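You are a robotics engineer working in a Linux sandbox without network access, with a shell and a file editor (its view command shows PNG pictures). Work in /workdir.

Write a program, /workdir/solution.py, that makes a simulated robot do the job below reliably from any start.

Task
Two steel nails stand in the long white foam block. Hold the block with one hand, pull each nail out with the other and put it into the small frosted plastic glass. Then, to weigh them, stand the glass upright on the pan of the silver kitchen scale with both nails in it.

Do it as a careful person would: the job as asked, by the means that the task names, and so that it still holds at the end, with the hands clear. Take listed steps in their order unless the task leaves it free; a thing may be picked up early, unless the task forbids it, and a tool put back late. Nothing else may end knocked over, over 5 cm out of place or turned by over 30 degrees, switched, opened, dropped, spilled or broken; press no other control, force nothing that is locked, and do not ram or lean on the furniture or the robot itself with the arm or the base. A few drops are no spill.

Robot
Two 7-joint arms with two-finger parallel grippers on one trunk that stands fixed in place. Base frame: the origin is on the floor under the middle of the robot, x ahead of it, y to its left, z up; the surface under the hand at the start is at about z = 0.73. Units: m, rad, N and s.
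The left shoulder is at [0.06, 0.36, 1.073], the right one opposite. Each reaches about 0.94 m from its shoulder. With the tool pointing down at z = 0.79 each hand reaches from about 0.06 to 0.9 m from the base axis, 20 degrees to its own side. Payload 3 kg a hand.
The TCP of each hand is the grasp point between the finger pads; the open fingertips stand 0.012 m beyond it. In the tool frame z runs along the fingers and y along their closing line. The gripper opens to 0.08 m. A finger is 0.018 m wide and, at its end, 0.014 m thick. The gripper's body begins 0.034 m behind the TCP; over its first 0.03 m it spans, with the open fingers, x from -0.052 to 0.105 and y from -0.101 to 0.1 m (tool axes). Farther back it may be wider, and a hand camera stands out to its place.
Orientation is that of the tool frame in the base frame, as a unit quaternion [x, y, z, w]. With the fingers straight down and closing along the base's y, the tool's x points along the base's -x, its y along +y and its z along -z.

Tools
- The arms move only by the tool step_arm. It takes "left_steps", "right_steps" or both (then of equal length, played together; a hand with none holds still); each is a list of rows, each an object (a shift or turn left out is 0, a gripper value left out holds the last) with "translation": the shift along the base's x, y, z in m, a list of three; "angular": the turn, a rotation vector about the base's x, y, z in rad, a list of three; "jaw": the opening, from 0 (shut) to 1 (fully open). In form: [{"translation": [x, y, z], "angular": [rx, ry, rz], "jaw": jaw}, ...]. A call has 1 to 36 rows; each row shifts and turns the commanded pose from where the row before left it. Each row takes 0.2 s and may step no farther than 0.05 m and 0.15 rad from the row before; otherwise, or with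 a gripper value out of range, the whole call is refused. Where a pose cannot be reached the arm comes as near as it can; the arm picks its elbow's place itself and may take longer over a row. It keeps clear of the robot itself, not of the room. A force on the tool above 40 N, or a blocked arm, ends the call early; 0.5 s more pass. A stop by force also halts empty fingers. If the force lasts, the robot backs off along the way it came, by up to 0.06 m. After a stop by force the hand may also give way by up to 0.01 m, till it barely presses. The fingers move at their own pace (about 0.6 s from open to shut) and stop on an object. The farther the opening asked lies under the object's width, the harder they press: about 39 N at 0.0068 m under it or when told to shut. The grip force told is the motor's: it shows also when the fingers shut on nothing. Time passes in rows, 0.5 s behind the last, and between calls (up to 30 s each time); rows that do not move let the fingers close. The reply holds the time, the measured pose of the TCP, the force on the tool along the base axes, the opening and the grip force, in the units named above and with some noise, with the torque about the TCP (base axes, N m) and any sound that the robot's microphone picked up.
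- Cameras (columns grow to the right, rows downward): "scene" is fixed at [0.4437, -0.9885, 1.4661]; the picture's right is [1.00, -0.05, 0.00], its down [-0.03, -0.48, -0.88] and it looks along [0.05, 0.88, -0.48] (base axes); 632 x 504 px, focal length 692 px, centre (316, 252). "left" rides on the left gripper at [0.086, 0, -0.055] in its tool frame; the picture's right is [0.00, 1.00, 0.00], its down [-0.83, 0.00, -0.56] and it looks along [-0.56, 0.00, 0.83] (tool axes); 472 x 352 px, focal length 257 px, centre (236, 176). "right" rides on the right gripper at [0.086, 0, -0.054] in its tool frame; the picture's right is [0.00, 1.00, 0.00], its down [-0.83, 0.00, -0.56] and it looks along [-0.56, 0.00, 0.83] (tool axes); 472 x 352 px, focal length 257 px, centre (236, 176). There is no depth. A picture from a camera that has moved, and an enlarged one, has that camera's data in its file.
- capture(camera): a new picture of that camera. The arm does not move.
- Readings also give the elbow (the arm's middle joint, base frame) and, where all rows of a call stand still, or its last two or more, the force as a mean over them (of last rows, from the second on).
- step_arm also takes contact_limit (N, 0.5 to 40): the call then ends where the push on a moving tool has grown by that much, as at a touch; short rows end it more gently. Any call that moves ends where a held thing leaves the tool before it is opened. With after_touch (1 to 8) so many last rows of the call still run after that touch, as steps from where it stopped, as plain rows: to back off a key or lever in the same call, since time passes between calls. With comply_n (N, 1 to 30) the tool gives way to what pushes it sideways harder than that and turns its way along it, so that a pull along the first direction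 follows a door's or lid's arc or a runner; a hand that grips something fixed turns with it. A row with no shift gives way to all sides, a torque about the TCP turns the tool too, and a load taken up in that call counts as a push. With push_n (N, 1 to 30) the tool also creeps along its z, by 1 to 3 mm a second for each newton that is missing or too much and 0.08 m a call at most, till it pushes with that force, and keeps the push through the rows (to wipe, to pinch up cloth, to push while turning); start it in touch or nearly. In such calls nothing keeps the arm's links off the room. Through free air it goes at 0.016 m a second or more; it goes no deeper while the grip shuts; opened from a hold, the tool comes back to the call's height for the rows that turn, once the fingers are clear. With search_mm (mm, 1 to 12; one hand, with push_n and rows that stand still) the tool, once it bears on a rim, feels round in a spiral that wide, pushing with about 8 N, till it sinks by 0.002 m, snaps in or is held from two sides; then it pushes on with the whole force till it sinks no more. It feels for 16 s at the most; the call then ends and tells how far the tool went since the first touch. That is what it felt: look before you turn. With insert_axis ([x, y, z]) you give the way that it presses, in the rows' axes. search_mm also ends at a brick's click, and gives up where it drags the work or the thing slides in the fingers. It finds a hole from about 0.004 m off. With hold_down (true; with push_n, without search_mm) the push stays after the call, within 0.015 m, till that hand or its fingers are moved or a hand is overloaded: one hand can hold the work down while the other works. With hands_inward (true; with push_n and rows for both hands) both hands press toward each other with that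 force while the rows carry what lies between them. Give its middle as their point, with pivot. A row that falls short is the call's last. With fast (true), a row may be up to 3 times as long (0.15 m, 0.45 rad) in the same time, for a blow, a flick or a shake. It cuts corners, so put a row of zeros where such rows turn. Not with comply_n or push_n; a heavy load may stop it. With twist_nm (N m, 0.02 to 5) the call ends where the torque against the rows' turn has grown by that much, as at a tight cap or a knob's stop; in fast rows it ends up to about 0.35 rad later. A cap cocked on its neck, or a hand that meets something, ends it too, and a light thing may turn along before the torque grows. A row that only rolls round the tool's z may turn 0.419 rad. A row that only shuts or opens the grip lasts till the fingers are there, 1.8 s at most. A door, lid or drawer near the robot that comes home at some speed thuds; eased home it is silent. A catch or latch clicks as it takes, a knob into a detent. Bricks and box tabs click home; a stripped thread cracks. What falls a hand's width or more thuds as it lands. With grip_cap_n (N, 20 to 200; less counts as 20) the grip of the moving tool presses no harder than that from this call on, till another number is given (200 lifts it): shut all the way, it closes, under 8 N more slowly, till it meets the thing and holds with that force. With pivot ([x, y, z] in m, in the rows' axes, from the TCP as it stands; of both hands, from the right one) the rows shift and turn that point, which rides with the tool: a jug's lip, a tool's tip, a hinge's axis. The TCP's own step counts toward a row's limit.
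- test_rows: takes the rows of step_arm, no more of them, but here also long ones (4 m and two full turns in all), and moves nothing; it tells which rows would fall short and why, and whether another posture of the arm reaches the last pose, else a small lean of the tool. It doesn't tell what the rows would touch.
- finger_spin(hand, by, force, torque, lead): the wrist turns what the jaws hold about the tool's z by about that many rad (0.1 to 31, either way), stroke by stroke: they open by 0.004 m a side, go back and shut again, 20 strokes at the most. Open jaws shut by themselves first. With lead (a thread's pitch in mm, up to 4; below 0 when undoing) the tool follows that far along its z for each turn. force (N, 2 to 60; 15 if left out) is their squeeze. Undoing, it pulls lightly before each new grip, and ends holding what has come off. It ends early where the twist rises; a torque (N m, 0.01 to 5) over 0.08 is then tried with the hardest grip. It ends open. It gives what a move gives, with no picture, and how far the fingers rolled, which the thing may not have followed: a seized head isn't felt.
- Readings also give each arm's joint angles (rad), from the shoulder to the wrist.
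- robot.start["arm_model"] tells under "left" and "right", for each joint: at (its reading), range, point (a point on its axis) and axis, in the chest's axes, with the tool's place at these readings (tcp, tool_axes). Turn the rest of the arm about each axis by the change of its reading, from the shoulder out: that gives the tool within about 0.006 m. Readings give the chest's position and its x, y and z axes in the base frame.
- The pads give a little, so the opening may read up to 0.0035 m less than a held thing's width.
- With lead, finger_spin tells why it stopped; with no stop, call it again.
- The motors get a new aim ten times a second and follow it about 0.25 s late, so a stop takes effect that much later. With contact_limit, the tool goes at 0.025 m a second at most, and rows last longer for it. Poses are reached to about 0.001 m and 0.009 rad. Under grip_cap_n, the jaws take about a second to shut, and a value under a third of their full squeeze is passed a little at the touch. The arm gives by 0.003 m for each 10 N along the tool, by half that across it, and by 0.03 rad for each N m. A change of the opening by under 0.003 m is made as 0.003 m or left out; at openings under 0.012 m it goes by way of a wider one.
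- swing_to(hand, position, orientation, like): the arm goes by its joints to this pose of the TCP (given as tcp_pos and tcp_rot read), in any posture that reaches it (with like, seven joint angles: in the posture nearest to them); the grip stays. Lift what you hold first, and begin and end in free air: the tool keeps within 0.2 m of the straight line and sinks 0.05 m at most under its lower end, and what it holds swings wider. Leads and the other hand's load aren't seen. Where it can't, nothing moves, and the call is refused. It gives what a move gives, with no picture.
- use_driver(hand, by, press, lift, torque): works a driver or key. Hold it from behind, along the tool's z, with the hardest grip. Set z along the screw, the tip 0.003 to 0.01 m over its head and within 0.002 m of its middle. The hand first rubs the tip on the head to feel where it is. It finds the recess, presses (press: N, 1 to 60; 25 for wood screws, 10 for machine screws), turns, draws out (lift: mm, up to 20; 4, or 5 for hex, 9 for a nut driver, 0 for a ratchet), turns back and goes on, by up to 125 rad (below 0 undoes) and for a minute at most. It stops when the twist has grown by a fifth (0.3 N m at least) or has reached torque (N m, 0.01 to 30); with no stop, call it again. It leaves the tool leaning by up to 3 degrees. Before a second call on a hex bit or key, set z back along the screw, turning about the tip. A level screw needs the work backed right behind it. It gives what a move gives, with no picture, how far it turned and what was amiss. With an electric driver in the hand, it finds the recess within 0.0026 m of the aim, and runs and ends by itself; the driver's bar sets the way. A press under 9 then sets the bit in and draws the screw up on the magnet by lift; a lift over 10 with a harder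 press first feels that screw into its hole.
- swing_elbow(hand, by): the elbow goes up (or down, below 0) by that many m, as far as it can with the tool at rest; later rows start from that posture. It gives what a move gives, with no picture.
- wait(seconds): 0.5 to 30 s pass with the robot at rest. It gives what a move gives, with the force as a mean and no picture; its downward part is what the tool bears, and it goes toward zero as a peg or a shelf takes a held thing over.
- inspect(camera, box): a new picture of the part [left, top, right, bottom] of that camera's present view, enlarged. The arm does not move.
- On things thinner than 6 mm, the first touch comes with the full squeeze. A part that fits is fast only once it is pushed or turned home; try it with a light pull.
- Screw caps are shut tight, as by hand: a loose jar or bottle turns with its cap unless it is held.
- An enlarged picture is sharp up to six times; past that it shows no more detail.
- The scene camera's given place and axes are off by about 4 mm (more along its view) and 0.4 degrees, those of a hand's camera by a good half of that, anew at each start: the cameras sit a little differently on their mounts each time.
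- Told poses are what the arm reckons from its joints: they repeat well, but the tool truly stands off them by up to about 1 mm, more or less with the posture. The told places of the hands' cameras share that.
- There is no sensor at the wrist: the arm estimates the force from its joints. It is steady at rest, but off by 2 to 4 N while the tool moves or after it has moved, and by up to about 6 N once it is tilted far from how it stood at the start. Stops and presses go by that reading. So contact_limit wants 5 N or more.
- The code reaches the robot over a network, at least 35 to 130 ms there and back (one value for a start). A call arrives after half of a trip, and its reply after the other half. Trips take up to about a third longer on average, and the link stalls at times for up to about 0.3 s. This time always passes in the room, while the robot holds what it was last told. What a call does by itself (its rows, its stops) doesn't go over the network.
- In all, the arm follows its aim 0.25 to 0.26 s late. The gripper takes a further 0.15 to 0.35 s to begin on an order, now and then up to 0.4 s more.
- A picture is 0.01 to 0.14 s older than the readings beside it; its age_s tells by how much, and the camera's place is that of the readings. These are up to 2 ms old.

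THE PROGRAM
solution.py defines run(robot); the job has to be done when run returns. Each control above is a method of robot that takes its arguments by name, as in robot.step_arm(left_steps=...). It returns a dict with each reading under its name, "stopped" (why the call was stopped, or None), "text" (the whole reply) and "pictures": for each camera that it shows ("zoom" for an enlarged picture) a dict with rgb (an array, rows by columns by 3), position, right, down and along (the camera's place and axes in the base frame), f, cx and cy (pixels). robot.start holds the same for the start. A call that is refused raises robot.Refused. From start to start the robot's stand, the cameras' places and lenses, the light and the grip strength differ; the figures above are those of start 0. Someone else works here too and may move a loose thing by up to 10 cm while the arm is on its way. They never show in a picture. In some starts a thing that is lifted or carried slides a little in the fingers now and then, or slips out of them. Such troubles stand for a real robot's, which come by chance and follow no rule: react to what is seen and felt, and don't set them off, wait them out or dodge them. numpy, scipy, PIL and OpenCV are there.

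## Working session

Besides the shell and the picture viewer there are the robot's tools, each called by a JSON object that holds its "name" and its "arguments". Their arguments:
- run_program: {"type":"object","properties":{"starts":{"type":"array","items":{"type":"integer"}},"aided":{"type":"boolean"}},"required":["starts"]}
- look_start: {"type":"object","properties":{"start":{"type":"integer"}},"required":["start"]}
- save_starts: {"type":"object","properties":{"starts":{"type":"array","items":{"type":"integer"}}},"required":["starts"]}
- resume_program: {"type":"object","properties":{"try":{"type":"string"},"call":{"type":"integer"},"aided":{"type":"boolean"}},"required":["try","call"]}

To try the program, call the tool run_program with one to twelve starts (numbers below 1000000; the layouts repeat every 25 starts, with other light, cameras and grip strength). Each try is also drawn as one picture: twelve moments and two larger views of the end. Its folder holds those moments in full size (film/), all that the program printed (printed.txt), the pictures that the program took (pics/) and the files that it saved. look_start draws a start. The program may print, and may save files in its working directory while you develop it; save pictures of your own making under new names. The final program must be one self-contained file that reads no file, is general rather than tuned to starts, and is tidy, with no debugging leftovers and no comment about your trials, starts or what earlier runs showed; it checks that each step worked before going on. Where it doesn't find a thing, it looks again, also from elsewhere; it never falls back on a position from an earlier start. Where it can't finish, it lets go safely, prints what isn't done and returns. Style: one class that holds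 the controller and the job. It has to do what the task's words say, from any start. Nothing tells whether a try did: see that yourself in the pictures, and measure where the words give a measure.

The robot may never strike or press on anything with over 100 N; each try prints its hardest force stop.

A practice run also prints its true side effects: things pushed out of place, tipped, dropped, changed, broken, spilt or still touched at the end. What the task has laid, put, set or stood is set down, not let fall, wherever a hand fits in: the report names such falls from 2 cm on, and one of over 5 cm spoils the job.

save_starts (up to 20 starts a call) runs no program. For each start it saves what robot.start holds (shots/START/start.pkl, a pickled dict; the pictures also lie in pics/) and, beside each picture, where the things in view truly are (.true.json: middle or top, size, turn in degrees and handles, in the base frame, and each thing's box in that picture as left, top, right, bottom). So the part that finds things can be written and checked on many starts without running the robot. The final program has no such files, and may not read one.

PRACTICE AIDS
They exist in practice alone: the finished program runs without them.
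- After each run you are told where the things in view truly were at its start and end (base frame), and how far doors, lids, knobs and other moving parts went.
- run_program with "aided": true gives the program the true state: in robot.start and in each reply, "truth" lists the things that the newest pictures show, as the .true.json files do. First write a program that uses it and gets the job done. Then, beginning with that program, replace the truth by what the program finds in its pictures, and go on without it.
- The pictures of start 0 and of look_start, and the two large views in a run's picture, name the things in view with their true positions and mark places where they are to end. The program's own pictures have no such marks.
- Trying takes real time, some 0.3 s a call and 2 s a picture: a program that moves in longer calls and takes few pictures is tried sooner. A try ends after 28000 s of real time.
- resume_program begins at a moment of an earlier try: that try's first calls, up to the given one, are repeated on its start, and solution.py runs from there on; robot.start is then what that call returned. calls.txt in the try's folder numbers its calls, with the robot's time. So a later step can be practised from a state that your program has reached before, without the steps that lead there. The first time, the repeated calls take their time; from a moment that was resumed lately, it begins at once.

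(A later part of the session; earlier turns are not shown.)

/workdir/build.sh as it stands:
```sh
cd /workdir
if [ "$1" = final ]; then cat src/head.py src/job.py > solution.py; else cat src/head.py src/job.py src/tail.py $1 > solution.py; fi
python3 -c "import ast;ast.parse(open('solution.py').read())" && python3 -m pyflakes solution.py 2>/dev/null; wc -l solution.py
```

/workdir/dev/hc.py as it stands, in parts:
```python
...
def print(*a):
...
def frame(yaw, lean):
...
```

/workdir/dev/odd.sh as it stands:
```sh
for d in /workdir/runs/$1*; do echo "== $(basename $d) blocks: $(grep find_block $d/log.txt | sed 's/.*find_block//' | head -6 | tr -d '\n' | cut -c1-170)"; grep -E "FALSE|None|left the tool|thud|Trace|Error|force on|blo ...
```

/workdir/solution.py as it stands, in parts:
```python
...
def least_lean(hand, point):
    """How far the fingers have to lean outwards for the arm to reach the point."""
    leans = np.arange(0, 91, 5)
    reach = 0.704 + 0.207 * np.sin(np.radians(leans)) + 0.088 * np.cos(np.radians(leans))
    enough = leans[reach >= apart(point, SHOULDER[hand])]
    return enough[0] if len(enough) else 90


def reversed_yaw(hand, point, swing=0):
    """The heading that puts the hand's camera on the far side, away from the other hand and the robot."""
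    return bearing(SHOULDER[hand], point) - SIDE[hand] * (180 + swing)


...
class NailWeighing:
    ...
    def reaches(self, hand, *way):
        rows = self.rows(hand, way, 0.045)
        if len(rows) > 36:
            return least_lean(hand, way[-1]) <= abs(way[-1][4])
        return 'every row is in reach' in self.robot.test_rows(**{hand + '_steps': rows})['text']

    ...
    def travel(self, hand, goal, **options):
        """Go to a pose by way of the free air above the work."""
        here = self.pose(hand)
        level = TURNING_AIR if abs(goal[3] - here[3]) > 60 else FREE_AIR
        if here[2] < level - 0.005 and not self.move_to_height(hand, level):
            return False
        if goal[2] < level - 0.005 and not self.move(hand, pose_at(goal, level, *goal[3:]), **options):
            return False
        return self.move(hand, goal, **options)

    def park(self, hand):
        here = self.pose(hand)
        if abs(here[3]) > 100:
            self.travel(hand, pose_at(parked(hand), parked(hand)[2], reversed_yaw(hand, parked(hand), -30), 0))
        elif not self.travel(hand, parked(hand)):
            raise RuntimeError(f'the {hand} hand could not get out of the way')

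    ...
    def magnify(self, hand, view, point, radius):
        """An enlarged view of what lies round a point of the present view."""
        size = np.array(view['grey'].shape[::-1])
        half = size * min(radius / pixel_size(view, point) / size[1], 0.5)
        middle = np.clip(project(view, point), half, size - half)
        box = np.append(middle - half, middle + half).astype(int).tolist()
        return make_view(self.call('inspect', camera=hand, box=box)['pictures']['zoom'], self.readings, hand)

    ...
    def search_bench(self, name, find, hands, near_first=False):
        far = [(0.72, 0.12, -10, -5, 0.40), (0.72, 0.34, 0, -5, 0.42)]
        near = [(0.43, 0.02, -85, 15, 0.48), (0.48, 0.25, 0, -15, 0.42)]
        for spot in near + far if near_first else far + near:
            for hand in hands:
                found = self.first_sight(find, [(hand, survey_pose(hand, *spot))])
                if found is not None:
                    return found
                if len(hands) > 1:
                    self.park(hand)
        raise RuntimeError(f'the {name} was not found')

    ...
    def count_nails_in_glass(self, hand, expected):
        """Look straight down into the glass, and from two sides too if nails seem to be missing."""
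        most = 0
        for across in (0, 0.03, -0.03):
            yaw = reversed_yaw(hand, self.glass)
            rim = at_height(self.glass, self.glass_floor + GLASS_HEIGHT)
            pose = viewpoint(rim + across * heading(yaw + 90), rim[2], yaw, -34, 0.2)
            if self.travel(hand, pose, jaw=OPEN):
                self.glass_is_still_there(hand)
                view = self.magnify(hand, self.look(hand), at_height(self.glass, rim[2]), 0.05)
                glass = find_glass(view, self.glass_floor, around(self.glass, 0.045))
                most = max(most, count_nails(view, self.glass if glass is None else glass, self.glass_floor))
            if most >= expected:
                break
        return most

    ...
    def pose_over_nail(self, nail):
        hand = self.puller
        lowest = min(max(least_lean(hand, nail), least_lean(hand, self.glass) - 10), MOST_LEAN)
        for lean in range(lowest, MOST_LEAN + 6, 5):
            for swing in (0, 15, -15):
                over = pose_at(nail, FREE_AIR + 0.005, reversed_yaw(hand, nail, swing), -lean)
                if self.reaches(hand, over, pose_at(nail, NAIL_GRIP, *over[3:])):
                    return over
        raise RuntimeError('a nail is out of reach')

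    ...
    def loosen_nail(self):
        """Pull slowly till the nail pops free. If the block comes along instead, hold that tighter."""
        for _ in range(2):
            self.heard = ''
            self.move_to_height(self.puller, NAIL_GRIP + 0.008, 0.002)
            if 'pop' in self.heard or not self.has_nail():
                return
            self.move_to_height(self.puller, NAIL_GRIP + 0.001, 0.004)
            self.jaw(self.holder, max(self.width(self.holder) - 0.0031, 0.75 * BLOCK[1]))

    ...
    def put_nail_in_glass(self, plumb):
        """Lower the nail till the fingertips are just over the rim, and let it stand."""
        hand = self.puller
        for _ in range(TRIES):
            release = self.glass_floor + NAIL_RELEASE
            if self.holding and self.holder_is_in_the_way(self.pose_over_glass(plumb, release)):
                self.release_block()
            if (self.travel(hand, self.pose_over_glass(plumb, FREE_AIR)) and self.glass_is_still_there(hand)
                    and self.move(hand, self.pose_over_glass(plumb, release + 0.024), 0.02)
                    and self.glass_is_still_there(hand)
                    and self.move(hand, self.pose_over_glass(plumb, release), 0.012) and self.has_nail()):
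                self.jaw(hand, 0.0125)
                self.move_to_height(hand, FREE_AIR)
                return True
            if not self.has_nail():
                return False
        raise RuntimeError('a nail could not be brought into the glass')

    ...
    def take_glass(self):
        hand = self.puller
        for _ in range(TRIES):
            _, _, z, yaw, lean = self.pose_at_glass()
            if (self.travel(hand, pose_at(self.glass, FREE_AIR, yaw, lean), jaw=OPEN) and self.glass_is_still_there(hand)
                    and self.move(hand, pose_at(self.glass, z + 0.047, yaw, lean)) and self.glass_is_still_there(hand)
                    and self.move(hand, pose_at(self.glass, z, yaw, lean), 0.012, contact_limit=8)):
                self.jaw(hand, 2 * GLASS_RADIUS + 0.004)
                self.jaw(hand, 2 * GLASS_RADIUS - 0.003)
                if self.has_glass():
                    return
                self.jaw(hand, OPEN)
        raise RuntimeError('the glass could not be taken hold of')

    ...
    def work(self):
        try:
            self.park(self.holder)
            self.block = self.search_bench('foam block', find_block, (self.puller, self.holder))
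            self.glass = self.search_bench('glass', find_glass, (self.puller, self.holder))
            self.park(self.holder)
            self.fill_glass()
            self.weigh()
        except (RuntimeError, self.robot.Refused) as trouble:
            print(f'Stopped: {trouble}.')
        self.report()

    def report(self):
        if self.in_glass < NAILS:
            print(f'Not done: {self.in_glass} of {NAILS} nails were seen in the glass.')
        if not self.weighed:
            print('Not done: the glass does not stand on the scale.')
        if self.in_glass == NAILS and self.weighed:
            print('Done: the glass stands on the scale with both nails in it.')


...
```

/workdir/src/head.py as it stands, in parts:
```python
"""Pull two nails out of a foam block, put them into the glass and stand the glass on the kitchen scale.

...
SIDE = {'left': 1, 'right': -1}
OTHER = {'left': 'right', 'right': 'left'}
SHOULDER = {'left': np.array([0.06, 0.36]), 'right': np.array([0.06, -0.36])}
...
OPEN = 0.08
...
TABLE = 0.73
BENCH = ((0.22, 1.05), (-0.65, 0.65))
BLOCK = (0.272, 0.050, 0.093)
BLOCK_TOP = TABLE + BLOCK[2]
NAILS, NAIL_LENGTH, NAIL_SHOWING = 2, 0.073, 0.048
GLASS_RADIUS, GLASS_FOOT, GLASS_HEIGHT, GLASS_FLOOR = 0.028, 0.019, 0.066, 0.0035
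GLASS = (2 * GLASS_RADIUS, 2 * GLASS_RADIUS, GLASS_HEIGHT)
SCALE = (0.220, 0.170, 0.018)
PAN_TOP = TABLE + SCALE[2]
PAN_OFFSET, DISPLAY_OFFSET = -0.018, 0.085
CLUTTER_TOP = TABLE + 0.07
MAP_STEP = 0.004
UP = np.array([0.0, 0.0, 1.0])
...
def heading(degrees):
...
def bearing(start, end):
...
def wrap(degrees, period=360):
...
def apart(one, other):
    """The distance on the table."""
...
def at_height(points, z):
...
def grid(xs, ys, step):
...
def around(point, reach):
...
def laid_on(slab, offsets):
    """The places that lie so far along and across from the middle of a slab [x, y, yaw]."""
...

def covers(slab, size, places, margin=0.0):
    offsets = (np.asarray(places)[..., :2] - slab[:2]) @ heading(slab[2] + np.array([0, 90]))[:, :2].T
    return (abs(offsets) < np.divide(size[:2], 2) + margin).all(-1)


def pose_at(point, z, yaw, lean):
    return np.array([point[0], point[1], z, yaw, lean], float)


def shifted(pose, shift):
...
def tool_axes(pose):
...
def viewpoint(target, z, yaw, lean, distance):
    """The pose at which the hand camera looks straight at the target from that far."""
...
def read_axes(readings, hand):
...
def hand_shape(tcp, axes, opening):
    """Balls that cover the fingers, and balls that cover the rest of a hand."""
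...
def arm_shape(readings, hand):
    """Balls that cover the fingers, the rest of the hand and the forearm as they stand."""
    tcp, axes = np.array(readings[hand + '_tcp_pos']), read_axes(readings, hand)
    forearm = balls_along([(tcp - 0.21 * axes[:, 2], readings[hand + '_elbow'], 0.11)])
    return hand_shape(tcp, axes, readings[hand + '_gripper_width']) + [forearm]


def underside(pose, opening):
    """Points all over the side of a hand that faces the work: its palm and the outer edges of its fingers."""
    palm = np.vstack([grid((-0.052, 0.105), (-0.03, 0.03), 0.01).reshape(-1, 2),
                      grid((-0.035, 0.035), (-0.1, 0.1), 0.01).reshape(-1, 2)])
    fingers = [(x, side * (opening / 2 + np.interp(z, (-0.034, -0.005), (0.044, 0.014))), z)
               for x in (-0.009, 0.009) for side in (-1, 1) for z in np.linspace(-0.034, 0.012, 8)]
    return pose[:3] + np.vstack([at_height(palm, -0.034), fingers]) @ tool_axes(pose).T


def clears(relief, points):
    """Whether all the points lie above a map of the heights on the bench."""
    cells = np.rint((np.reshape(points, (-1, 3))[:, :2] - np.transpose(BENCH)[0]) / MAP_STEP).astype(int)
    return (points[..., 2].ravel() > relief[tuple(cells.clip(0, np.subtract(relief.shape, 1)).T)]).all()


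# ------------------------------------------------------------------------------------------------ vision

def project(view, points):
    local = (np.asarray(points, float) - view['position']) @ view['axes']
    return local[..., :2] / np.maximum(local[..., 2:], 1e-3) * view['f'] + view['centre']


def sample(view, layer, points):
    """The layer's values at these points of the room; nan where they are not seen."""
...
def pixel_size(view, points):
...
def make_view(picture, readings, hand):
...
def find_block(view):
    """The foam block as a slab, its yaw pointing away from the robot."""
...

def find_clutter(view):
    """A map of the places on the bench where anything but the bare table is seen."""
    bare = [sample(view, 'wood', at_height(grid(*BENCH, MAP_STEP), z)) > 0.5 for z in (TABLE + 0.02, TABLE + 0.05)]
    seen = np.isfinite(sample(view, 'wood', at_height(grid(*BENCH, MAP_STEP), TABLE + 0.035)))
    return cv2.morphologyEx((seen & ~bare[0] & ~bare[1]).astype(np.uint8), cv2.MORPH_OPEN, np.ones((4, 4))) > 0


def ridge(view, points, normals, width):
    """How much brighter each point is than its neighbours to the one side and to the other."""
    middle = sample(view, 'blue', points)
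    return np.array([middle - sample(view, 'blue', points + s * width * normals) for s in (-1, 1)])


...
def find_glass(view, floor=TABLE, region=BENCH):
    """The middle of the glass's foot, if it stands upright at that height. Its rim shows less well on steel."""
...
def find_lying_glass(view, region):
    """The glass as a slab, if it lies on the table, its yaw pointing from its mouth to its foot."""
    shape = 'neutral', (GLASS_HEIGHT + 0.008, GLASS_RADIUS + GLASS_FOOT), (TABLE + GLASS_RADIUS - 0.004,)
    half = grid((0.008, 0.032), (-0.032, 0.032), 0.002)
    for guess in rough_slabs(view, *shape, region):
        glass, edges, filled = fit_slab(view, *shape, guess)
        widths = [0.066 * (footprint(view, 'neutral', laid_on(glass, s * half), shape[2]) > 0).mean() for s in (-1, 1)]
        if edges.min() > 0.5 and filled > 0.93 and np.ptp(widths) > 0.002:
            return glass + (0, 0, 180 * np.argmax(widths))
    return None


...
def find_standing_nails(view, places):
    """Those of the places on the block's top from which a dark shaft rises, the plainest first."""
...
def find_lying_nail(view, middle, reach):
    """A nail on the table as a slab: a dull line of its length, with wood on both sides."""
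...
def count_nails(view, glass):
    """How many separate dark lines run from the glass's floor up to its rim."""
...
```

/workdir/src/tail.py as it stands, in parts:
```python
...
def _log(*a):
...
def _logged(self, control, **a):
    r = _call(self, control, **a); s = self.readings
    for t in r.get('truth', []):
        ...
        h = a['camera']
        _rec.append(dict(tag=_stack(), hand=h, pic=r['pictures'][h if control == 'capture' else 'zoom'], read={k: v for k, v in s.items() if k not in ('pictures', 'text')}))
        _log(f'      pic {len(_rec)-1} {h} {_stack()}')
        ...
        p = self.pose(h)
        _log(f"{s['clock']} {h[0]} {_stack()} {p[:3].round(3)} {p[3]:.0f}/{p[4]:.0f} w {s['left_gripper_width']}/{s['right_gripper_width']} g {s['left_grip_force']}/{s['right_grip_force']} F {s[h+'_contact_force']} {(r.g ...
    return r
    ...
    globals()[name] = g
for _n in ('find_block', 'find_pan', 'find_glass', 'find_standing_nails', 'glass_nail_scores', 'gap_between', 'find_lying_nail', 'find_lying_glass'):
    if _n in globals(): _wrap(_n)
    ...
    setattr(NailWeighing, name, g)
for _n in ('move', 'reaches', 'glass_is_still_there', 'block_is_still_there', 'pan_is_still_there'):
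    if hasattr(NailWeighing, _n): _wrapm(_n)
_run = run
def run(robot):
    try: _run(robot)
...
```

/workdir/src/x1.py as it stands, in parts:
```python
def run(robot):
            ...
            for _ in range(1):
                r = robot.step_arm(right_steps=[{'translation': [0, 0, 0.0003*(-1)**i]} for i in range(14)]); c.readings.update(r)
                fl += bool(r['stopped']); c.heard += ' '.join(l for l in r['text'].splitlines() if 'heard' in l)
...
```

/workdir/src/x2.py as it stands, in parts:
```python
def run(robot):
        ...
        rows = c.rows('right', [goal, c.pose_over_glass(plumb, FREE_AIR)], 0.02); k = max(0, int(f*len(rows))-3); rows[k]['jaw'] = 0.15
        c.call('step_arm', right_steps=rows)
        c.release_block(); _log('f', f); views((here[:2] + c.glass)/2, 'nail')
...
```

```bash
cd /workdir; python3 - <<'E'
s=open('src/head.py').read()
def rep(a,b):
    global s
    assert s.count(a)==1,a
    s=s.replace(a,b)
a=s.index("def covers("); b=s.index("def pose_at(")
s=s[:a]+'''def offsets_on(slab, places):
    return (np.asarray(places)[..., :2] - slab[:2]) @ heading(slab[2] + np.array([0, 90]))[:, :2].T


def covers(slab, size, places, margin=0.0):
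    return (abs(offsets_on(slab, places)) < np.divide(size[:2], 2) + margin).all(-1)


'''+s[b:]
a=s.index("def underside("); b=s.index("# ------------------------------------------------------------------------------------------------ vision")
s=s[:a]+'''def underside(pose, opening):
    """Points on the sides of a hand that may face the bench: the palm, the fingers' edges and the wrist."""
    palm = np.vstack([grid((-0.052, 0.105), (-0.03, 0.03), 0.01).reshape(-1, 2),
                      grid((-0.035, 0.035), (-0.1, 0.1), 0.01).reshape(-1, 2)])
    fingers = [(x, side * (opening / 2 + np.interp(z, (-0.034, -0.005), (0.044, 0.014))), z)
               for x in (-0.009, 0.009) for side in (-1, 1) for z in np.linspace(-0.034, 0.012, 8)]
    wrist = [(-0.055, y, z) for y in (-0.04, 0, 0.04) for z in np.linspace(-0.2, -0.06, 8)]
    return pose[:3] + np.vstack([at_height(palm, -0.034), fingers, wrist]) @ tool_axes(pose).T


def depths(relief, points):
    """How far the points lie under a map of the heights on the bench."""
    cells = np.rint((points[..., :2] - np.transpose(BENCH)[0]) / MAP_STEP).astype(int)
    cells = cells.clip(0, np.subtract(relief.shape, 1))
    return relief[cells[..., 0], cells[..., 1]] - points[..., 2]


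'''+s[b:]
a=s.index("def find_clutter("); b=s.index("def ridge(")
s=s[:a]+'''def find_clutter(view):
    """A map of the places on the bench where no bare table is seen."""
    bare = [sample(view, 'wood', at_height(grid(*BENCH, MAP_STEP), TABLE + z)) > 0.5 for z in (0.02, 0.05)]
    return cv2.morphologyEx((~bare[0] & ~bare[1]).astype(np.uint8), cv2.MORPH_OPEN, np.ones((5, 5))) > 0


'''+s[b:]
rep("(GLASS_HEIGHT + 0.008, GLASS_RADIUS + GLASS_FOOT)","(GLASS_HEIGHT + 0.012, GLASS_RADIUS + GLASS_FOOT)")
rep("NAILS, NAIL_LENGTH, NAIL_SHOWING = 2, 0.073, 0.048","NAILS, NAIL_LENGTH, NAIL_SHOWING, NAIL_WIDTH = 2, 0.073, 0.048, 0.0025")
open('src/head.py','w').write(s)
E
cat > src/job.py <<'E'


# ------------------------------------------------------------------------------------------------- poses

TRIES, ROUNDS = 4, 14
FREE_AIR, TURNING_AIR, CLEAR_AIR = 0.90, 0.95, 1.03
NAIL_GRIP = BLOCK_TOP + 0.036
NAIL_MIDDLE = BLOCK_TOP + NAIL_SHOWING - NAIL_LENGTH / 2
NAIL_END_GRIP = 0.022
NAIL_RELEASE = GLASS_HEIGHT + 0.015
GLASS_GRIP = 0.053
MOST_LEAN = 45
SWINGS = 0, -25, -50, -75, -100, -125, 20


def parked(hand):
    return pose_at((0.5, 0.34 * SIDE[hand]), CLEAR_AIR, 0, 0)


def survey_poses(hand):
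    """Poses from which a hand's camera sees the far and the near part of its half of the bench."""
    spots = ((0.72, 0.12, -10, -5, 0.40), (0.72, 0.34, 0, -5, 0.42),
             (0.43, 0.02, -85, 15, 0.48), (0.48, 0.25, 0, -15, 0.42))
    return [viewpoint((x, y * SIDE[hand]), TABLE + 0.03, yaw * SIDE[hand], lean, distance)
            for x, y, yaw, lean, distance in spots]


def least_lean(hand, point):
    """How far the fingers have to lean outwards for the arm to reach the point."""
    leans = np.arange(0, 91, 5)
    reach = 0.704 + 0.207 * np.sin(np.radians(leans)) + 0.088 * np.cos(np.radians(leans))
    enough = leans[reach >= apart(point, SHOULDER[hand])]
    return enough[0] if len(enough) else 90


def wrist_yaw(hand, point, yaw):
    """The same heading, counted within the wrist's range."""
    middle = bearing(SHOULDER[hand], point) - 45 * SIDE[hand]
    return middle + wrap(yaw - middle)


def reversed_yaw(hand, point, swing=0):
    """The heading that puts the hand's camera on the far side, away from the other hand and the robot."""
    return bearing(SHOULDER[hand], point) - SIDE[hand] * (180 + swing)


def bird_pose(hand, place, distance=0.4):
    """The pose at which the hand's camera looks straight down on a place."""
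    return viewpoint(place, TABLE, reversed_yaw(hand, place), -34, distance)


def grips_on_lying_nail(hand, nail):
    """Poses that grip one end of the nail. Gripped askew, it turns to lie along the hand's heading."""
    for skew in (0, 20, -20, 40, -40, 55, -55):
        for lean in (15, 0, -10):
            for turn in (0, 180):
                end = laid_on(nail + (0, 0, turn), (-NAIL_END_GRIP, 0))
                pose = pose_at(end, TABLE + 0.004, wrist_yaw(hand, end, nail[2] + turn + skew), lean)
                yield shifted(pose, -0.011 * tool_axes(pose)[:, 2])


def side_of(block, point):
    return 'left' if offsets_on(block, point)[1] > 0 else 'right'


def block_moved(old, new):
    ends = [(-BLOCK[0] / 2, 0), (BLOCK[0] / 2, 0)]
    return apart(laid_on(old, ends), laid_on(new, ends)).max() > 0.008


def gap_between(balls, others):
    return (np.linalg.norm(balls[:, None, :3] - others[:, :3], axis=-1) - balls[:, 3:] - others[:, 3]).min()


class NailWeighing:
    """The controller and the job. The puller does the work; the holder holds the block, then watches the scale."""

    def __init__(self, robot):
        self.robot = robot
        self.readings = dict(robot.start)
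        self.heard = ''
        self.puller, self.holder = 'right', 'left'
        self.holding = False
        self.taken_at = None
        self.block = self.glass = self.scale = None
        self.clutter = False
        self.nails = []
        self.in_glass, self.wanted = 0, NAILS
        self.weighed = False

    # ---------------------------------------------------------------------------------------- controller

    def call(self, control, **arguments):
        reply = getattr(self.robot, control)(**arguments)
        self.readings.update(reply)
        self.heard += ' '.join(line for line in reply['text'].splitlines() if 'heard' in line)
        return reply

    def pose(self, hand):
        tcp, axes = self.readings[hand + '_tcp_pos'], read_axes(self.readings, hand)
        yaw, lean = np.degrees([np.arctan2(-axes[0, 1], axes[1, 1]), np.arctan2(-axes[2, 0], -axes[2, 2])])
        return pose_at(tcp, tcp[2], wrist_yaw(hand, tcp, yaw), lean)

    def is_at(self, hand, pose):
        miss = self.pose(hand) - pose
        return np.linalg.norm(miss[:3]) < 0.005 and abs(miss[3:]).max() < 4

    def width(self, hand):
        return self.readings[hand + '_gripper_width']

    def squeeze(self, hand):
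        return self.readings[hand + '_grip_force']

    def rows(self, hand, way, step, turn_step=7.5):
        here, axes = self.pose(hand), read_axes(self.readings, hand)
        rows = []
        for there in way:
            change = there - here
            count = int(max(np.linalg.norm(change[:3]) / step, np.linalg.norm(change[3:]) / turn_step)) + 1
            for between in np.linspace(here, there, count + 1)[1:]:
                turn = Rotation.from_matrix(tool_axes(between) @ axes.T).as_rotvec()
                turn *= min(1, np.radians(1.1 * turn_step) / (np.linalg.norm(turn) + 1e-9))
                axes = Rotation.from_rotvec(turn).as_matrix() @ axes
                rows.append({'translation': (change[:3] / count).tolist(), 'angular': turn.tolist()})
            here = there
        return rows

    def reaches(self, hand, pose):
        """Whether the hand can come down to the pose from the free air."""
        rows = self.rows(hand, [pose_at(pose, max(pose[2], FREE_AIR), *pose[3:]), pose], 0.06, 15)
        return 'every row is in reach' in self.robot.test_rows(**{hand + '_steps': rows})['text']

    def move(self, hand, goal, step=0.04, jaw=None, **limits):
        """Go straight to a pose and tell whether the hand got there. The holder's grip on the soft foam
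        can pass for a lost hold; the move goes on after that."""
        for _ in range(2 * TRIES):
            rows = self.rows(hand, [goal], step)
            if jaw is not None:
                rows[0]['jaw'] = jaw / OPEN
            stopped = self.call('step_arm', **{hand + '_steps': rows[:36]}, **limits)['stopped']
            if stopped and not ('left the tool' in stopped and self.holder in stopped):
                return False
            if not stopped and len(rows) <= 36:
                break
        return self.is_at(hand, goal)

    def move_to_height(self, hand, z, step=0.02, **options):
        here = self.pose(hand)
        return self.move(hand, pose_at(here, z, *here[3:]), step, **options)

    def travel(self, hand, goal, **options):
        """Go to a pose by way of the free air above the work."""
        here = self.pose(hand)
        level = TURNING_AIR if abs(goal[3] - here[3]) > 60 else FREE_AIR
        if here[2] < level - 0.005 and not self.move_to_height(hand, level):
            return False
        if goal[2] < level - 0.005 and not self.move(hand, pose_at(goal, level, *goal[3:]), **options):
            return False
        return self.move(hand, goal, **options)

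    def park(self, hand):
        pose = parked(hand)
        if -SIDE[hand] * self.pose(hand)[3] > 100:
            pose[3] = reversed_yaw(hand, pose, -30)
        if not (self.is_at(hand, pose) or self.travel(hand, pose)):
            raise RuntimeError(f'the {hand} hand could not get out of the way')

    def swap_hands(self):
        self.park(self.puller)
        self.puller, self.holder = self.holder, self.puller

    def jaw(self, hand, opening):
        for _ in range(2):
            if not self.call('step_arm', **{hand + '_steps': [{'jaw': opening / OPEN}] * 4})['stopped']:
                break

    def grips(self, width):
        """Whether the puller squeezes something about that wide. A slack grip is read a second time."""
        if self.taken_at is None:
            return False
        if self.squeeze(self.puller) < 2:
            self.call('wait', seconds=0.5)
        return self.squeeze(self.puller) > 2 and abs(self.width(self.puller) / width - 1) < 0.6

    def has_nail(self):
        return self.grips(NAIL_WIDTH)

    def has_glass(self):
        return self.grips(GLASS[0])

    def close_puller(self, *openings):
        self.taken_at = self.pose(self.puller)
        for opening in openings:
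            self.jaw(self.puller, opening)

    def open_puller(self, opening=OPEN):
        self.jaw(self.puller, opening)
        self.taken_at = None
        self.move_to_height(self.puller, max(self.pose(self.puller)[2], FREE_AIR))

    def set_down(self, z):
        """Lower the puller to that height, or till what it holds stands and it can sink no farther."""
        hand = self.puller
        if self.pose(hand)[2] > z + 0.04:
            self.move_to_height(hand, z + 0.03, 0.01, contact_limit=8)
        for _ in range(2 * TRIES):
            before = self.pose(hand)[2]
            self.move_to_height(hand, z - 0.003, 0.003, contact_limit=5)
            if not z + 0.003 < self.pose(hand)[2] < before - 0.002:
                break

    def look(self, hand):
        return make_view(self.call('capture', camera=hand)['pictures'][hand], self.readings, hand)

    def magnify(self, hand, view, point, radius):
        """An enlarged view of what lies round a point of the present view."""
        size = np.array(view['grey'].shape[::-1])
        half = size * min(radius / pixel_size(view, point) / size[1], 0.5)
        middle = np.clip(project(view, point), half, size - half)
        box = np.append(middle - half, middle + half).astype(int).tolist()
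        return make_view(self.call('inspect', camera=hand, box=box)['pictures']['zoom'], self.readings, hand)

    # ------------------------------------------------------------------------------------------ the bench

    def floor_at(self, place):
        return PAN_TOP if self.scale is not None and covers(self.scale, SCALE, place) else TABLE

    def pan(self):
        return at_height(laid_on(self.scale, (PAN_OFFSET, 0)), PAN_TOP)

    def things(self):
        """The known things as (slab, size, height of the top), the glass first."""
        things = [(at_height(self.glass, 0), GLASS, self.glass[2] + GLASS_HEIGHT), (self.block, BLOCK, BLOCK_TOP)]
        things += [(at_height(laid_on(self.block, nail), 0), (0.01, 0.01), BLOCK_TOP + NAIL_SHOWING)
                   for nail in self.nails]
        return things + ([] if self.scale is None else [(self.scale, SCALE, PAN_TOP)])

    def note_clutter(self, view):
        places = grid(*BENCH, MAP_STEP)
        known = np.any([covers(slab, size, places, 0.02) for slab, size, _ in self.things()], 0)
        self.clutter = find_clutter(view) & ~known

    def relief(self, with_glass=False):
        """A map of the heights on the bench."""
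        places = grid(*BENCH, MAP_STEP)
        tops = [top * covers(slab, size, places, 0.005) for slab, size, top in self.things()[0 if with_glass else 1:]]
        return np.maximum(np.max(tops, 0), np.where(self.clutter, CLUTTER_TOP, TABLE))

    def roomiest(self, poses, opening, relief, most=np.inf):
        """The first of the poses within the puller's reach that dip least into the things on the bench."""
        poses = list(poses)
        dips = [depths(relief, underside(pose, opening)).clip(0).sum() for pose in poses]
        for index in np.argsort(dips, kind='stable'):
            if dips[index] <= most and self.reaches(self.puller, poses[index]):
                return poses[index]
        return None

    def roomiest_for_either_hand(self, poses_for, *limits):
        for _ in SIDE:
            pose = self.roomiest(poses_for(self.puller), *limits)
            if pose is not None:
                return pose
            self.swap_hands()
        return None

    def bare_places(self):
        """Places on the table with room for the glass, the nearest to it first."""
        places = at_height(grid(*around(self.glass, 0.21), 0.03).reshape(-1, 2), TABLE)
        patch = at_height(grid(*around((0, 0), 0.04), 0.01).reshape(-1, 2), 0)
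        places = places[(depths(self.relief(), places[:, None] + patch) <= 0).all(1)]
        return [place for place in places[apart(places, self.glass).argsort()] if least_lean(self.puller, place) == 0]

    # ------------------------------------------------------------------------------------------- looking

    def first_sight(self, hand, find, poses):
        """Look from one pose after the other till the thing is found."""
        for pose in poses:
            if self.is_at(hand, pose) or self.reaches(hand, pose) and self.travel(hand, pose):
                found = find(self.look(hand))
                if found is not None:
                    return found
        return None

    def search_bench(self, name, find):
        for spot in range(len(survey_poses(self.puller))):
            for hand in (self.puller, self.holder):
                self.park(OTHER[hand])
                found = self.first_sight(hand, find, [survey_poses(hand)[spot]])
                if found is not None:
                    self.park(self.holder)
                    return found
        raise RuntimeError(f'the {name} was not found')

    def poses_above(self, place):
        shifts = (0, 0), (-0.08, 0), (0, 0.08 * SIDE[self.puller]), (0.05, -0.05 * SIDE[self.puller])
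        return [bird_pose(self.puller, place[:2] + shift) for shift in shifts]

    def note_block(self, view):
        """Note where the block is if the view shows that it has moved, and tell whether it has."""
        block = None if self.holding else find_block(view)
        moved = block is not None and block_moved(self.block, block)
        if moved:
            self.block = block
        return moved

    def look_over(self, view):
        self.note_block(view)
        self.note_clutter(view)
        return view

    def upright_glass(self, view):
        """The glass, if it stands near where it was, on the table or on the scale."""
        for floor in (self.glass[2], TABLE + PAN_TOP - self.glass[2]):
            glass = find_glass(view, floor, around(self.glass, 0.16))
            if glass is not None and self.floor_at(glass) == floor:
                return glass
        return None

    def glass_is_still_there(self):
        """Find the glass again and tell whether the puller can go on as it was aiming."""
        hand, aimed_at, block, pose = self.puller, self.glass, self.block, self.pose(self.puller)

        def find(view):
            self.note_block(view)
            return self.upright_glass(view)

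        glass = self.first_sight(hand, find, [pose] + self.poses_above(aimed_at))
        if glass is not None:
            self.glass = glass
        elif self.has_nail() or not self.stand_glass_up():
            self.release_block()
            self.glass = self.search_bench('glass', find_glass)
        return apart(self.glass, aimed_at) < 0.006 and self.is_at(hand, pose) and self.block is block

    def count_nails_in_glass(self, expected):
        """Look straight down into the glass, and from two sides too if nails seem to be missing."""
        hand, sides = self.puller, [0, 0.03, -0.03]
        self.in_glass = 0
        for _ in range(2 * TRIES):
            pose = bird_pose(hand, self.glass, self.glass[2] + GLASS_HEIGHT - TABLE + 0.2)
            self.travel(hand, shifted(pose, sides[0] * heading(pose[3] + 90)), jaw=OPEN)
            if self.glass_is_still_there():
                view = self.magnify(hand, self.look(hand), self.glass + GLASS_HEIGHT * UP, 0.05)
                glass = find_glass(view, self.glass[2], around(self.glass, 0.045))
                self.in_glass = max(self.in_glass, count_nails(view, self.glass if glass is None else glass))
                sides.pop(0)
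            if self.in_glass >= expected or not sides:
                return

    def watch_block(self):
        """Find the block and the nails that stand in it from the side, with the puller's camera."""
        def find_nails(view):
            block = self.block if self.holding else find_block(view)
            if block is None:
                return None
            self.block = block
            nails = find_standing_nails(view, laid_on(block, grid((-0.13, 0.13), (-0.02, 0.02), 0.001)))
            sightings.append([offsets_on(block, nail) for nail in nails[:NAILS - self.in_glass]])
            return nails if len(nails) >= NAILS - self.in_glass else None

        def poses():
            return [viewpoint(self.block, BLOCK_TOP - 0.013, self.block[2] - SIDE[self.puller] * turn, 10, distance)
                    for turn, distance in ((80, 0.30), (60, 0.34), (100, 0.36), (70, 0.42))]

        sightings = []
        self.first_sight(self.puller, find_nails, poses())
        if not sightings and not self.holding:
            self.block = self.search_bench('foam block', find_block)
            self.first_sight(self.puller, find_nails, poses())
        self.nails = sorted(max(sightings[::-1], key=len, default=[]), key=lambda nail: nail[0])

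    def block_is_still_there(self):
        block = find_block(self.look(self.puller))
        return block is not None and not block_moved(self.block, block)

    def watch_scale(self):
        """Look at the scale from the holder's side."""
        side = SIDE[self.holder]
        target = (0.43, 0.02 * side) if self.scale is None else self.scale
        poses = [viewpoint(target, TABLE + 0.03, -side * turn, 15, distance)
                 for turn, distance in ((85, 0.48), (65, 0.52), (100, 0.54))]
        return self.first_sight(self.holder, find_scale, poses)

    def scale_is_still_there(self):
        scale = self.watch_scale()
        if scale is None:
            raise RuntimeError('the scale was lost from sight')
        if apart(scale, self.scale) < 0.012 and abs(wrap(scale[2] - self.scale[2])) < 10:
            return True
        self.scale = scale
        return False

    # ---------------------------------------------------------------------------------- holding the block

    def share_work(self):
        """The hand on the glass's side pulls, unless the next nail is out of its reach."""
        puller = side_of(self.block, self.glass)
        lean = {hand: least_lean(hand, laid_on(self.block, self.nails[0])) for hand in SIDE}
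        if lean[puller] > MOST_LEAN and lean[OTHER[puller]] < lean[puller]:
            puller = OTHER[puller]
        return puller

    def hold_block(self):
        """Take the near end of the block while the puller's camera watches that it stays put."""
        hand, block = self.holder, self.block
        along = heading(block[2])
        grip = pose_at(laid_on(block, (0.012 - BLOCK[0] / 2, 0)), BLOCK_TOP - 0.022, block[2], 38)
        self.holding = True
        if (self.travel(hand, shifted(grip, 0.13 * UP - 0.07 * along), jaw=OPEN)
                and self.move(hand, shifted(grip, 0.04 * UP - 0.035 * along)) and self.block_is_still_there()
                and self.move(hand, grip, 0.01, contact_limit=8) and self.block_is_still_there()):
            self.jaw(hand, BLOCK[1] + 0.016)
            self.jaw(hand, BLOCK[1] - 0.008)
            if self.squeeze(hand) > 0.6:
                return
        self.release_block()

    def release_block(self):
        hand, here = self.holder, self.pose(self.holder)
        if self.holding:
            self.jaw(hand, OPEN)
            self.holding = False
            self.move(hand, shifted(here, 0.06 * UP - 0.05 * heading(here[3])))
        self.park(hand)

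    # ------------------------------------------------------------------------------------------- the nails

    def pull_nail(self):
        """Pull the nearest nail straight up and bring it into the glass."""
        hand, nail = self.puller, laid_on(self.block, self.nails.pop(0))
        if abs(self.pose(hand)[3] - reversed_yaw(hand, nail)) > 45:
            aside = laid_on(self.block, (0, 0.15 * SIDE[hand]))
            self.travel(hand, pose_at(aside, TURNING_AIR, reversed_yaw(hand, nail), 0))
        lowest = min(max(least_lean(hand, nail), least_lean(hand, self.glass) - 10), MOST_LEAN)
        grip = self.roomiest([pose_at(nail, NAIL_GRIP, reversed_yaw(hand, nail, swing), -lean)
                              for lean in range(lowest, MOST_LEAN + 6, 5) for swing in (0, 15, -15)], 0, self.relief())
        if grip is None:
            raise RuntimeError('a nail is out of reach')
        self.travel(hand, pose_at(nail, FREE_AIR + 0.005, *grip[3:]), jaw=0.036)
        seen = find_standing_nails(self.look(hand), grid(*around(nail, 0.014), 0.0005))
        if seen and self.move(hand, pose_at(seen[0], NAIL_GRIP, *grip[3:]), 0.015, contact_limit=10):
            self.heard = ''
            self.close_puller(0)
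            self.loosen_nail()
            self.move_to_height(hand, FREE_AIR, 0.01)
        if self.has_nail():
            self.put_nail_in_glass(grip[4], (NAIL_MIDDLE - NAIL_GRIP) * UP @ tool_axes(grip))
        else:
            self.open_puller(0.036)
            self.nails = []

    def loosen_nail(self):
        """Pull slowly till the nail pops free. If the block comes along instead, hold that tighter."""
        for _ in range(3):
            self.move_to_height(self.puller, NAIL_GRIP + 0.008, 0.002)
            if self.heard.rfind('pop') > self.heard.rfind('snap') or not self.has_nail():
                return
            self.move_to_height(self.puller, NAIL_GRIP + 0.001, 0.004)
            self.jaw(self.holder, max(self.width(self.holder) - 0.0031, 0.7 * BLOCK[1]))

    def pick_up_nail(self):
        """Look for a nail that has fallen on the table and bring it into the glass. Tells whether one was seen."""
        def find(view):
            return find_lying_nail(self.look_over(view), view['position'], 0.22)

        places = [laid_on(self.block, (0, 0.09 * SIDE[self.puller])), self.glass, self.glass - (0.15, 0, 0),
                  laid_on(self.block, (0, 0.09 * SIDE[self.holder]))]
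        nail = self.first_sight(self.puller, find, [bird_pose(self.puller, place) for place in places])
        if nail is None:
            return False
        grip = self.roomiest_for_either_hand(lambda hand: grips_on_lying_nail(hand, nail), 0.028, self.relief(True), 0)
        if grip is None:
            return self.move_glass_away_from(nail)
        hand = self.puller
        self.travel(hand, pose_at(grip, FREE_AIR, *grip[3:]), jaw=0.028)
        seen = find_lying_nail(self.look(hand), nail, 0.08)
        if seen is not None and apart(seen, nail) < 0.01:
            self.set_down(grip[2] - 0.003)
            self.close_puller(0)
            self.move_to_height(hand, FREE_AIR, 0.01)
        if self.has_nail():
            self.put_nail_in_glass(grip[4] - 90, (NAIL_END_GRIP * heading(grip[3]) - 0.011 * UP) @ tool_axes(grip))
        else:
            self.open_puller(0.028)
        return True

    def poses_over_glass(self, plumb, middle):
        """Poses to let a nail go. The first tilts one way and the second the other, so that both can be seen."""
        lean = np.clip(plumb + (7 if self.in_glass else -7), -60, -least_lean(self.puller, self.glass))
        z = self.glass[2] + NAIL_RELEASE + (0.008 if lean < -MOST_LEAN else 0)
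        for rise in (0, 0.015, 0.028):
            for swing in SWINGS:
                pose = pose_at(self.glass, z + rise, reversed_yaw(self.puller, self.glass, swing), lean)
                yield shifted(pose, -at_height(tool_axes(pose) @ middle, 0))

    def holder_is_in_the_way(self, pose):
        body = hand_shape(pose[:3], tool_axes(pose), 0)[1]
        return (side_of(self.block, pose) == self.holder
                or gap_between(body, np.vstack(arm_shape(self.readings, self.holder))) < 0)

    def come_down_on_glass(self, pose, pause, jaw=None, **limits):
        """Go to a pose at the glass, looking twice on the way that nothing has moved."""
        hand, offset = self.puller, pose[:2] - self.glass[:2]

        def aim(z):
            return pose_at(self.glass[:2] + offset, z, *pose[3:])

        return (self.travel(hand, aim(FREE_AIR), jaw=jaw) and self.glass_is_still_there()
                and self.move(hand, aim(pose[2] + pause), 0.02) and self.glass_is_still_there()
                and self.move(hand, aim(pose[2]), 0.012, **limits))

    def put_nail_in_glass(self, plumb, middle):
        """Lower the nail till the fingertips are just over the rim, and let it stand. The nail hangs plumb at
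        the given lean and has its middle at the given place of the tool frame."""
        for _ in range(TRIES):
            pose = self.roomiest(self.poses_over_glass(plumb, middle), 0.0125, self.relief())
            if pose is None:
                raise RuntimeError('the glass is out of reach')
            if self.holding and self.holder_is_in_the_way(pose):
                self.release_block()
            if self.come_down_on_glass(pose, 0.024) or not self.has_nail():
                self.open_puller(0.0125)
                self.count_nails_in_glass(self.in_glass + 1)
                return
        raise RuntimeError('a nail could not be brought into the glass')

    def fetch_nail(self):
        """Bring one more nail into the glass, or do what has to be done first."""
        if not self.holding:
            self.park(self.holder)
        if not (self.holding and self.nails):
            self.watch_block()
        if not self.nails:
            self.release_block()
            if not self.pick_up_nail():
                self.wanted = self.in_glass
        elif self.share_work() != self.puller:
            self.release_block()
            self.swap_hands()
        else:
            if not self.holding:
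                self.hold_block()
            if self.holding:
                self.pull_nail()

    # ------------------------------------------------------------------------------------------- the glass

    def grips_on_glass(self, hand):
        return [pose_at(self.glass, self.glass[2] + GLASS_GRIP + rise, reversed_yaw(hand, self.glass, swing),
                        -least_lean(hand, self.glass)) for rise in (0, 0.009) for swing in (-25,) + SWINGS]

    def close_on_glass(self):
        self.close_puller(GLASS[0] + 0.004, GLASS[0] - 0.003)
        return self.has_glass()

    def take_glass(self):
        for _ in range(TRIES):
            grip = self.roomiest_for_either_hand(self.grips_on_glass, OPEN, self.relief())
            if grip is None:
                raise RuntimeError('the glass is out of reach')
            if self.come_down_on_glass(grip, 0.047, jaw=OPEN, contact_limit=8):
                if self.close_on_glass():
                    return
                self.open_puller()
        raise RuntimeError('the glass could not be taken hold of')

    def carry_glass(self, place):
        """Carry the glass over a place, just above whatever is on the way. Tells whether it is there."""
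        hand, here = self.puller, self.pose(self.puller)
        hang = self.taken_at[2] - self.glass[2]
        foot = here[:3] - hang * UP + GLASS_RADIUS * heading(np.arange(0, 360, 20))
        way = np.linspace(0, 1, 60)[:, None, None] * at_height(place[:2] - here[:2], 0)
        z = here[2] + depths(self.relief(), np.vstack([foot, underside(here, GLASS[0])]) + way).max() + 0.012
        return self.move_to_height(hand, z, 0.01) and self.move(hand, pose_at(place, z, *here[3:]), 0.02)

    def put_glass_down(self, hang):
        """Stand the glass where the puller is, unless it has slipped out already, and see how it stands."""
        place = self.pose(self.puller)
        self.glass = at_height(place, self.floor_at(place))
        if self.has_glass():
            self.set_down(self.glass[2] + hang)
        self.open_puller()

    def move_glass_away_from(self, nail):
        """Make room for the hand at a fallen nail. Tells whether the glass was in the way."""
        if apart(self.glass, nail) > 0.17 or not any(apart(place, nail) > 0.18 for place in self.bare_places()):
            return False
        self.take_glass()
        self.carry_glass(next(place for place in self.bare_places() if apart(place, nail) > 0.18))
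        self.put_glass_down(self.taken_at[2] - self.glass[2])
        self.count_nails_in_glass(self.in_glass)
        return True

    def stand_glass_up(self):
        """Grip a tipped glass near its rim, turn it upright in the air and set it down. Tells whether one was seen."""
        def find(view):
            lying = find_lying_glass(view, around(self.glass, 0.2))
            if lying is not None:
                self.glass = at_height(lying, TABLE)
                self.look_over(view)
            return lying

        def grips(hand):
            place = laid_on(lying, (GLASS_HEIGHT / 2 - GLASS_GRIP, 0))
            return [pose_at(place, TABLE + GLASS_RADIUS, wrist_yaw(hand, place, lying[2]), lean) for lean in (20, 10)]

        lying = self.first_sight(self.puller, find, self.poses_above(self.glass))
        if lying is None:
            return False
        self.release_block()
        grip = self.roomiest_for_either_hand(grips, OPEN, self.relief())
        hand, places = self.puller, self.bare_places()[:8]
        upright = grip is not None and self.roomiest(
            [pose_at(place, TABLE + GLASS_GRIP, reversed_yaw(hand, place, swing), grip[4] - 85)
             for place in places for swing in SWINGS], OPEN, self.relief())
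        if grip is None or upright is None:
            raise RuntimeError('there is no room to stand the tipped glass up')
        if (self.travel(hand, pose_at(grip, FREE_AIR, *grip[3:]), jaw=OPEN)
                and self.move(hand, grip, 0.012, contact_limit=8) and self.close_on_glass()):
            self.travel(hand, pose_at(upright, FREE_AIR, *upright[3:]))
        self.put_glass_down(GLASS_GRIP)
        return True

    def weigh(self):
        """Stand the glass on the pan, then see that it is there with its nails."""
        self.release_block()
        self.scale = self.watch_scale()
        if self.scale is None:
            self.scale = self.search_bench('scale', find_scale)
        self.first_sight(self.puller, self.look_over, self.poses_above(0.7 * self.glass + 0.3 * self.pan()))
        self.take_glass()
        for _ in range(2 * TRIES):
            if self.scale_is_still_there() and self.carry_glass(self.pan()) and self.scale_is_still_there():
                break
            if not self.has_glass():
                break
        else:
            raise RuntimeError('the glass could not be carried to the scale')
        self.put_glass_down(self.taken_at[2] - self.glass[2])
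        self.scale_is_still_there()
        self.count_nails_in_glass(NAILS)
        self.scale_is_still_there()

    # --------------------------------------------------------------------------------------------- the job

    def glass_is_on_pan(self):
        return self.scale is not None and self.glass[2] == PAN_TOP and apart(self.glass, self.pan()) < 0.035

    def let_go(self):
        """Put back whatever is still held and lift both hands clear."""
        if self.has_nail() or self.has_glass():
            self.travel(self.puller, pose_at(self.taken_at, FREE_AIR, *self.taken_at[3:]))
            self.set_down(self.taken_at[2])
            self.open_puller(min(self.width(self.puller) + 0.025, OPEN))
        if self.holding:
            self.release_block()
        for hand in SIDE:
            if self.pose(hand)[2] < CLEAR_AIR - 0.02:
                self.move_to_height(hand, CLEAR_AIR, 0.04)

    def do_job(self):
        self.block = self.search_bench('foam block', find_block)
        self.glass = self.search_bench('glass', find_glass)
        for _ in range(ROUNDS):
            if self.in_glass < self.wanted:
                self.fetch_nail()
            elif not self.glass_is_on_pan():
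                self.weigh()
            self.weighed = self.glass_is_on_pan()

    def work(self):
        for step in (self.do_job, self.let_go):
            try:
                step()
            except (RuntimeError, self.robot.Refused) as trouble:
                print(f'Stopped: {trouble}.')
        if self.in_glass < NAILS:
            print(f'Not done: {self.in_glass} of {NAILS} nails were seen in the glass.')
        if not self.weighed:
            print('Not done: the glass does not stand on the scale.')
        if self.in_glass == NAILS and self.weighed:
            print('Done: the glass stands on the scale with both nails in it.')


def run(robot):
    NailWeighing(robot).work()
E
sed -i "s/for _n in ('find_block', 'find_pan', 'find_glass', 'find_standing_nails', 'glass_nail_scores',/for _n in ('find_block', 'find_scale', 'find_glass', 'find_standing_nails', 'count_nails',/; s/'pan_is_still_there'/'scale_is_still_there'/" src/tail.py; sh build.sh; awk 'length>120{print FILENAME":"FNR}' src/head.py src/job.py
```

```text
1155 solution.py
```

```bash
cd /workdir; python3 - <<'E'
s=open('src/job.py').read()
def rep(a,b):
    global s
    assert s.count(a)==1,a
    s=s.replace(a,b)
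def between(a,b,new):
    global s
    i=s.index(a); j=s.index(b,i); s=s[:i]+new+s[j:]
rep('''def block_moved(old, new):
    ends = [(-BLOCK[0] / 2, 0), (BLOCK[0] / 2, 0)]
    return apart(laid_on(old, ends), laid_on(new, ends)).max() > 0.008
''','''def moved_by(old, new):
    """How far a slab has gone, or a point a hand's width from its middle."""
    ends = [(-0.1, 0), (0.1, 0)]
    return apart(laid_on(old, ends), laid_on(new, ends)).max()
''')
between("    def note_block(self, view):","    def count_nails_in_glass",'''    def note_things(self, view):
        """Note where the view shows the block and the glass. Gives the glass, if it stands near where it was."""
        block = None if self.holding else find_block(view)
        if block is not None and moved_by(self.block, block) > 0.015:
            self.block = block
        for floor in sorted((TABLE, PAN_TOP), key=lambda z: z != self.glass[2]):
            glass = find_glass(view, floor, around(self.glass, 0.16))
            if glass is not None and self.floor_at(glass) == floor:
                self.glass = glass
                return glass
        return None

    def note_bench(self, view):
        """Note the known things and whatever else stands on the bench, from a view straight down."""
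        self.note_things(view)
        places = grid(*BENCH, MAP_STEP)
        known = np.any([covers(slab, size, places, 0.02) for slab, size, _ in self.things()], 0)
        self.clutter = find_clutter(view) & ~known
        return view

    def glass_is_still_there(self):
        """Find the glass again and tell whether the puller can go on as it was aiming."""
        glass, block, pose = self.glass, self.block, self.pose(self.puller)
        if self.first_sight(self.puller, self.note_things, [pose] + self.poses_above(glass)) is None:
            if self.has_nail() or not self.stand_glass_up():
                self.release_block()
                self.glass = self.search_bench('glass', find_glass)
        return apart(self.glass, glass) < 0.006 and self.block is block and self.is_at(self.puller, pose)

''')
between("    def note_clutter(self, view):","    def relief(","")
between("    def count_nails_in_glass","    def watch_block",'''    def count_nails_in_glass(self, expected):
        """Look straight down into the glass, and from two sides too if nails seem to be missing."""
        self.in_glass, sides = 0, [0, 0.03, -0.03]
        for _ in range(2 * TRIES):
            hand = self.puller
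            pose = bird_pose(hand, self.glass, self.glass[2] + GLASS_HEIGHT + 0.2 - TABLE)
            self.travel(hand, shifted(pose, sides[0] * heading(pose[3] + 90)), jaw=OPEN)
            if self.glass_is_still_there():
                view = self.magnify(hand, self.look(hand), self.glass + GLASS_HEIGHT * UP, 0.05)
                glass = find_glass(view, self.glass[2], around(self.glass, 0.045))
                self.in_glass = max(self.in_glass, count_nails(view, self.glass if glass is None else glass))
                sides.pop(0)
                if self.in_glass >= expected or not sides:
                    return

''')
rep("not block_moved(self.block, block)","moved_by(self.block, block) < 0.007")
between("    def scale_is_still_there","    # ---------------------------------------------------------------------------------- holding",'''    def locate_scale(self):
        scale = self.watch_scale()
        self.scale = self.search_bench('scale', find_scale) if scale is None else scale

    def scale_has_moved(self):
        scale = self.watch_scale()
        moved = scale is not None and moved_by(self.scale, scale) > 0.015
        if moved:
            self.scale = scale
        return moved

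''')
between("    def share_work","    def hold_block",'''    def holder_should_pull(self):
        """The hand on the glass's side pulls, unless the next nail is out of its reach."""
        nail = laid_on(self.block, self.nails[0])
        own, other = least_lean(self.puller, nail), least_lean(self.holder, nail)
        if own > MOST_LEAN:
            return other < own
        return side_of(self.block, self.glass) == self.holder and other < MOST_LEAN - 5

''')
rep("elif self.share_work() != self.puller:","elif self.holder_should_pull():")
rep('''        self.travel(hand, pose_at(nail, FREE_AIR + 0.005, *grip[3:]), jaw=0.036)
        seen = find_standing_nails(self.look(hand), grid(*around(nail, 0.014), 0.0005))
''','''        seen = (self.travel(hand, pose_at(nail, FREE_AIR + 0.005, *grip[3:]), jaw=0.036)
                and find_standing_nails(self.look(hand), grid(*around(nail, 0.014), 0.0005)))
''')
rep('''        self.travel(hand, pose_at(grip, FREE_AIR, *grip[3:]), jaw=0.028)
        seen = find_lying_nail(self.look(hand), nail, 0.08)
        if seen is not None and apart(seen, nail) < 0.01:
''','''        over = self.travel(hand, pose_at(grip, FREE_AIR, *grip[3:]), jaw=0.028)
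        seen = find_lying_nail(self.look(hand), nail, 0.08)
        if over and seen is not None and apart(seen, nail) < 0.01:
''')
rep("find_lying_nail(self.look_over(view), view","find_lying_nail(self.note_bench(view), view")
rep("                self.look_over(view)\n","                self.note_bench(view)\n")
rep('''                        -least_lean(hand, self.glass)) for rise in (0, 0.009) for swing in (-25,) + SWINGS]''','''                        -least_lean(hand, self.glass))
                for rise in (0, 0.009) for swing in sorted(SWINGS, key=lambda swing: abs(swing + 25))]''')
between("        self.scale = self.watch_scale()\n        if self.scale is None:","    # --------------------------------------------------------------------------------------------- the job",'''        self.locate_scale()
        self.first_sight(self.puller, self.note_bench, self.poses_above(0.7 * self.glass + 0.3 * self.pan()))
        self.take_glass()
        for _ in range(2 * TRIES):
            over_pan = not self.scale_has_moved() and self.carry_glass(self.pan()) and not self.scale_has_moved()
            if over_pan or not self.has_glass():
                break
        else:
            raise RuntimeError('the glass could not be carried to the scale')
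        self.put_glass_down(self.taken_at[2] - self.glass[2])
        self.count_nails_in_glass(NAILS)
        self.locate_scale()

''')
between("            elif not self.glass_is_on_pan():","    def work",'''            elif not self.glass_is_on_pan():
                self.weigh()
            else:
                self.weighed = True
                return

''')
open('src/job.py','w').write(s)
t=open('src/tail.py').read()
t=t.replace(", 'scale_is_still_there'","")
t=t.replace("_run = run\n",'''def _wrapv(name):
    f = getattr(NailWeighing, name)
    def g(self, *a, **k):
        r = f(self, *a, **k); _log('        ', name, np.round(r, 3).tolist() if r is not None else None); return r
    setattr(NailWeighing, name, g)
for _n in ('roomiest', 'scale_has_moved'): _wrapv(_n)
_run = run
''').replace("np.round(r, 3).tolist() if r is not None else None","(r if isinstance(r, (bool, np.bool_)) else np.round(r, 3).tolist()) if r is not None else None")
open('src/tail.py','w').write(t)
E
sh build.sh; awk 'length>120{print FILENAME":"FNR}' src/head.py src/job.py
cat > dev/odd.sh <<'E'
for d in /workdir/runs/$1*; do echo "== $(basename $d) t=$(grep -E '^[0-9]' $d/log.txt | tail -1 | cut -d' ' -f1) counts $(grep '   count_nails' $d/log.txt | awk '{printf "%s",$2}') tight $(grep -c 'loosen_nail>jaw' $d/log.txt) carry $(grep carry_glass\>move $d/log.txt | tail -1 | grep -o '\[[^]]*\]' | head -1) gaps $(grep gap_between $d/log.txt | awk '{printf "%s ",$2}')"; grep -E "FALSE|None|left the tool|thud|Trace|Error|force on|blocked|moved True|>grips|TRUE MOVE" $d/log.txt | grep -v "set_down" | grep -v -E "FALSE move (right|left) \[.* 0.(798|807) .* 0.003$" | grep -v -E "hold_block>jaw|find_block None" | cut -c1-${2:-150} | sort | uniq -c; done
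E
```

```text
1150 solution.py
```

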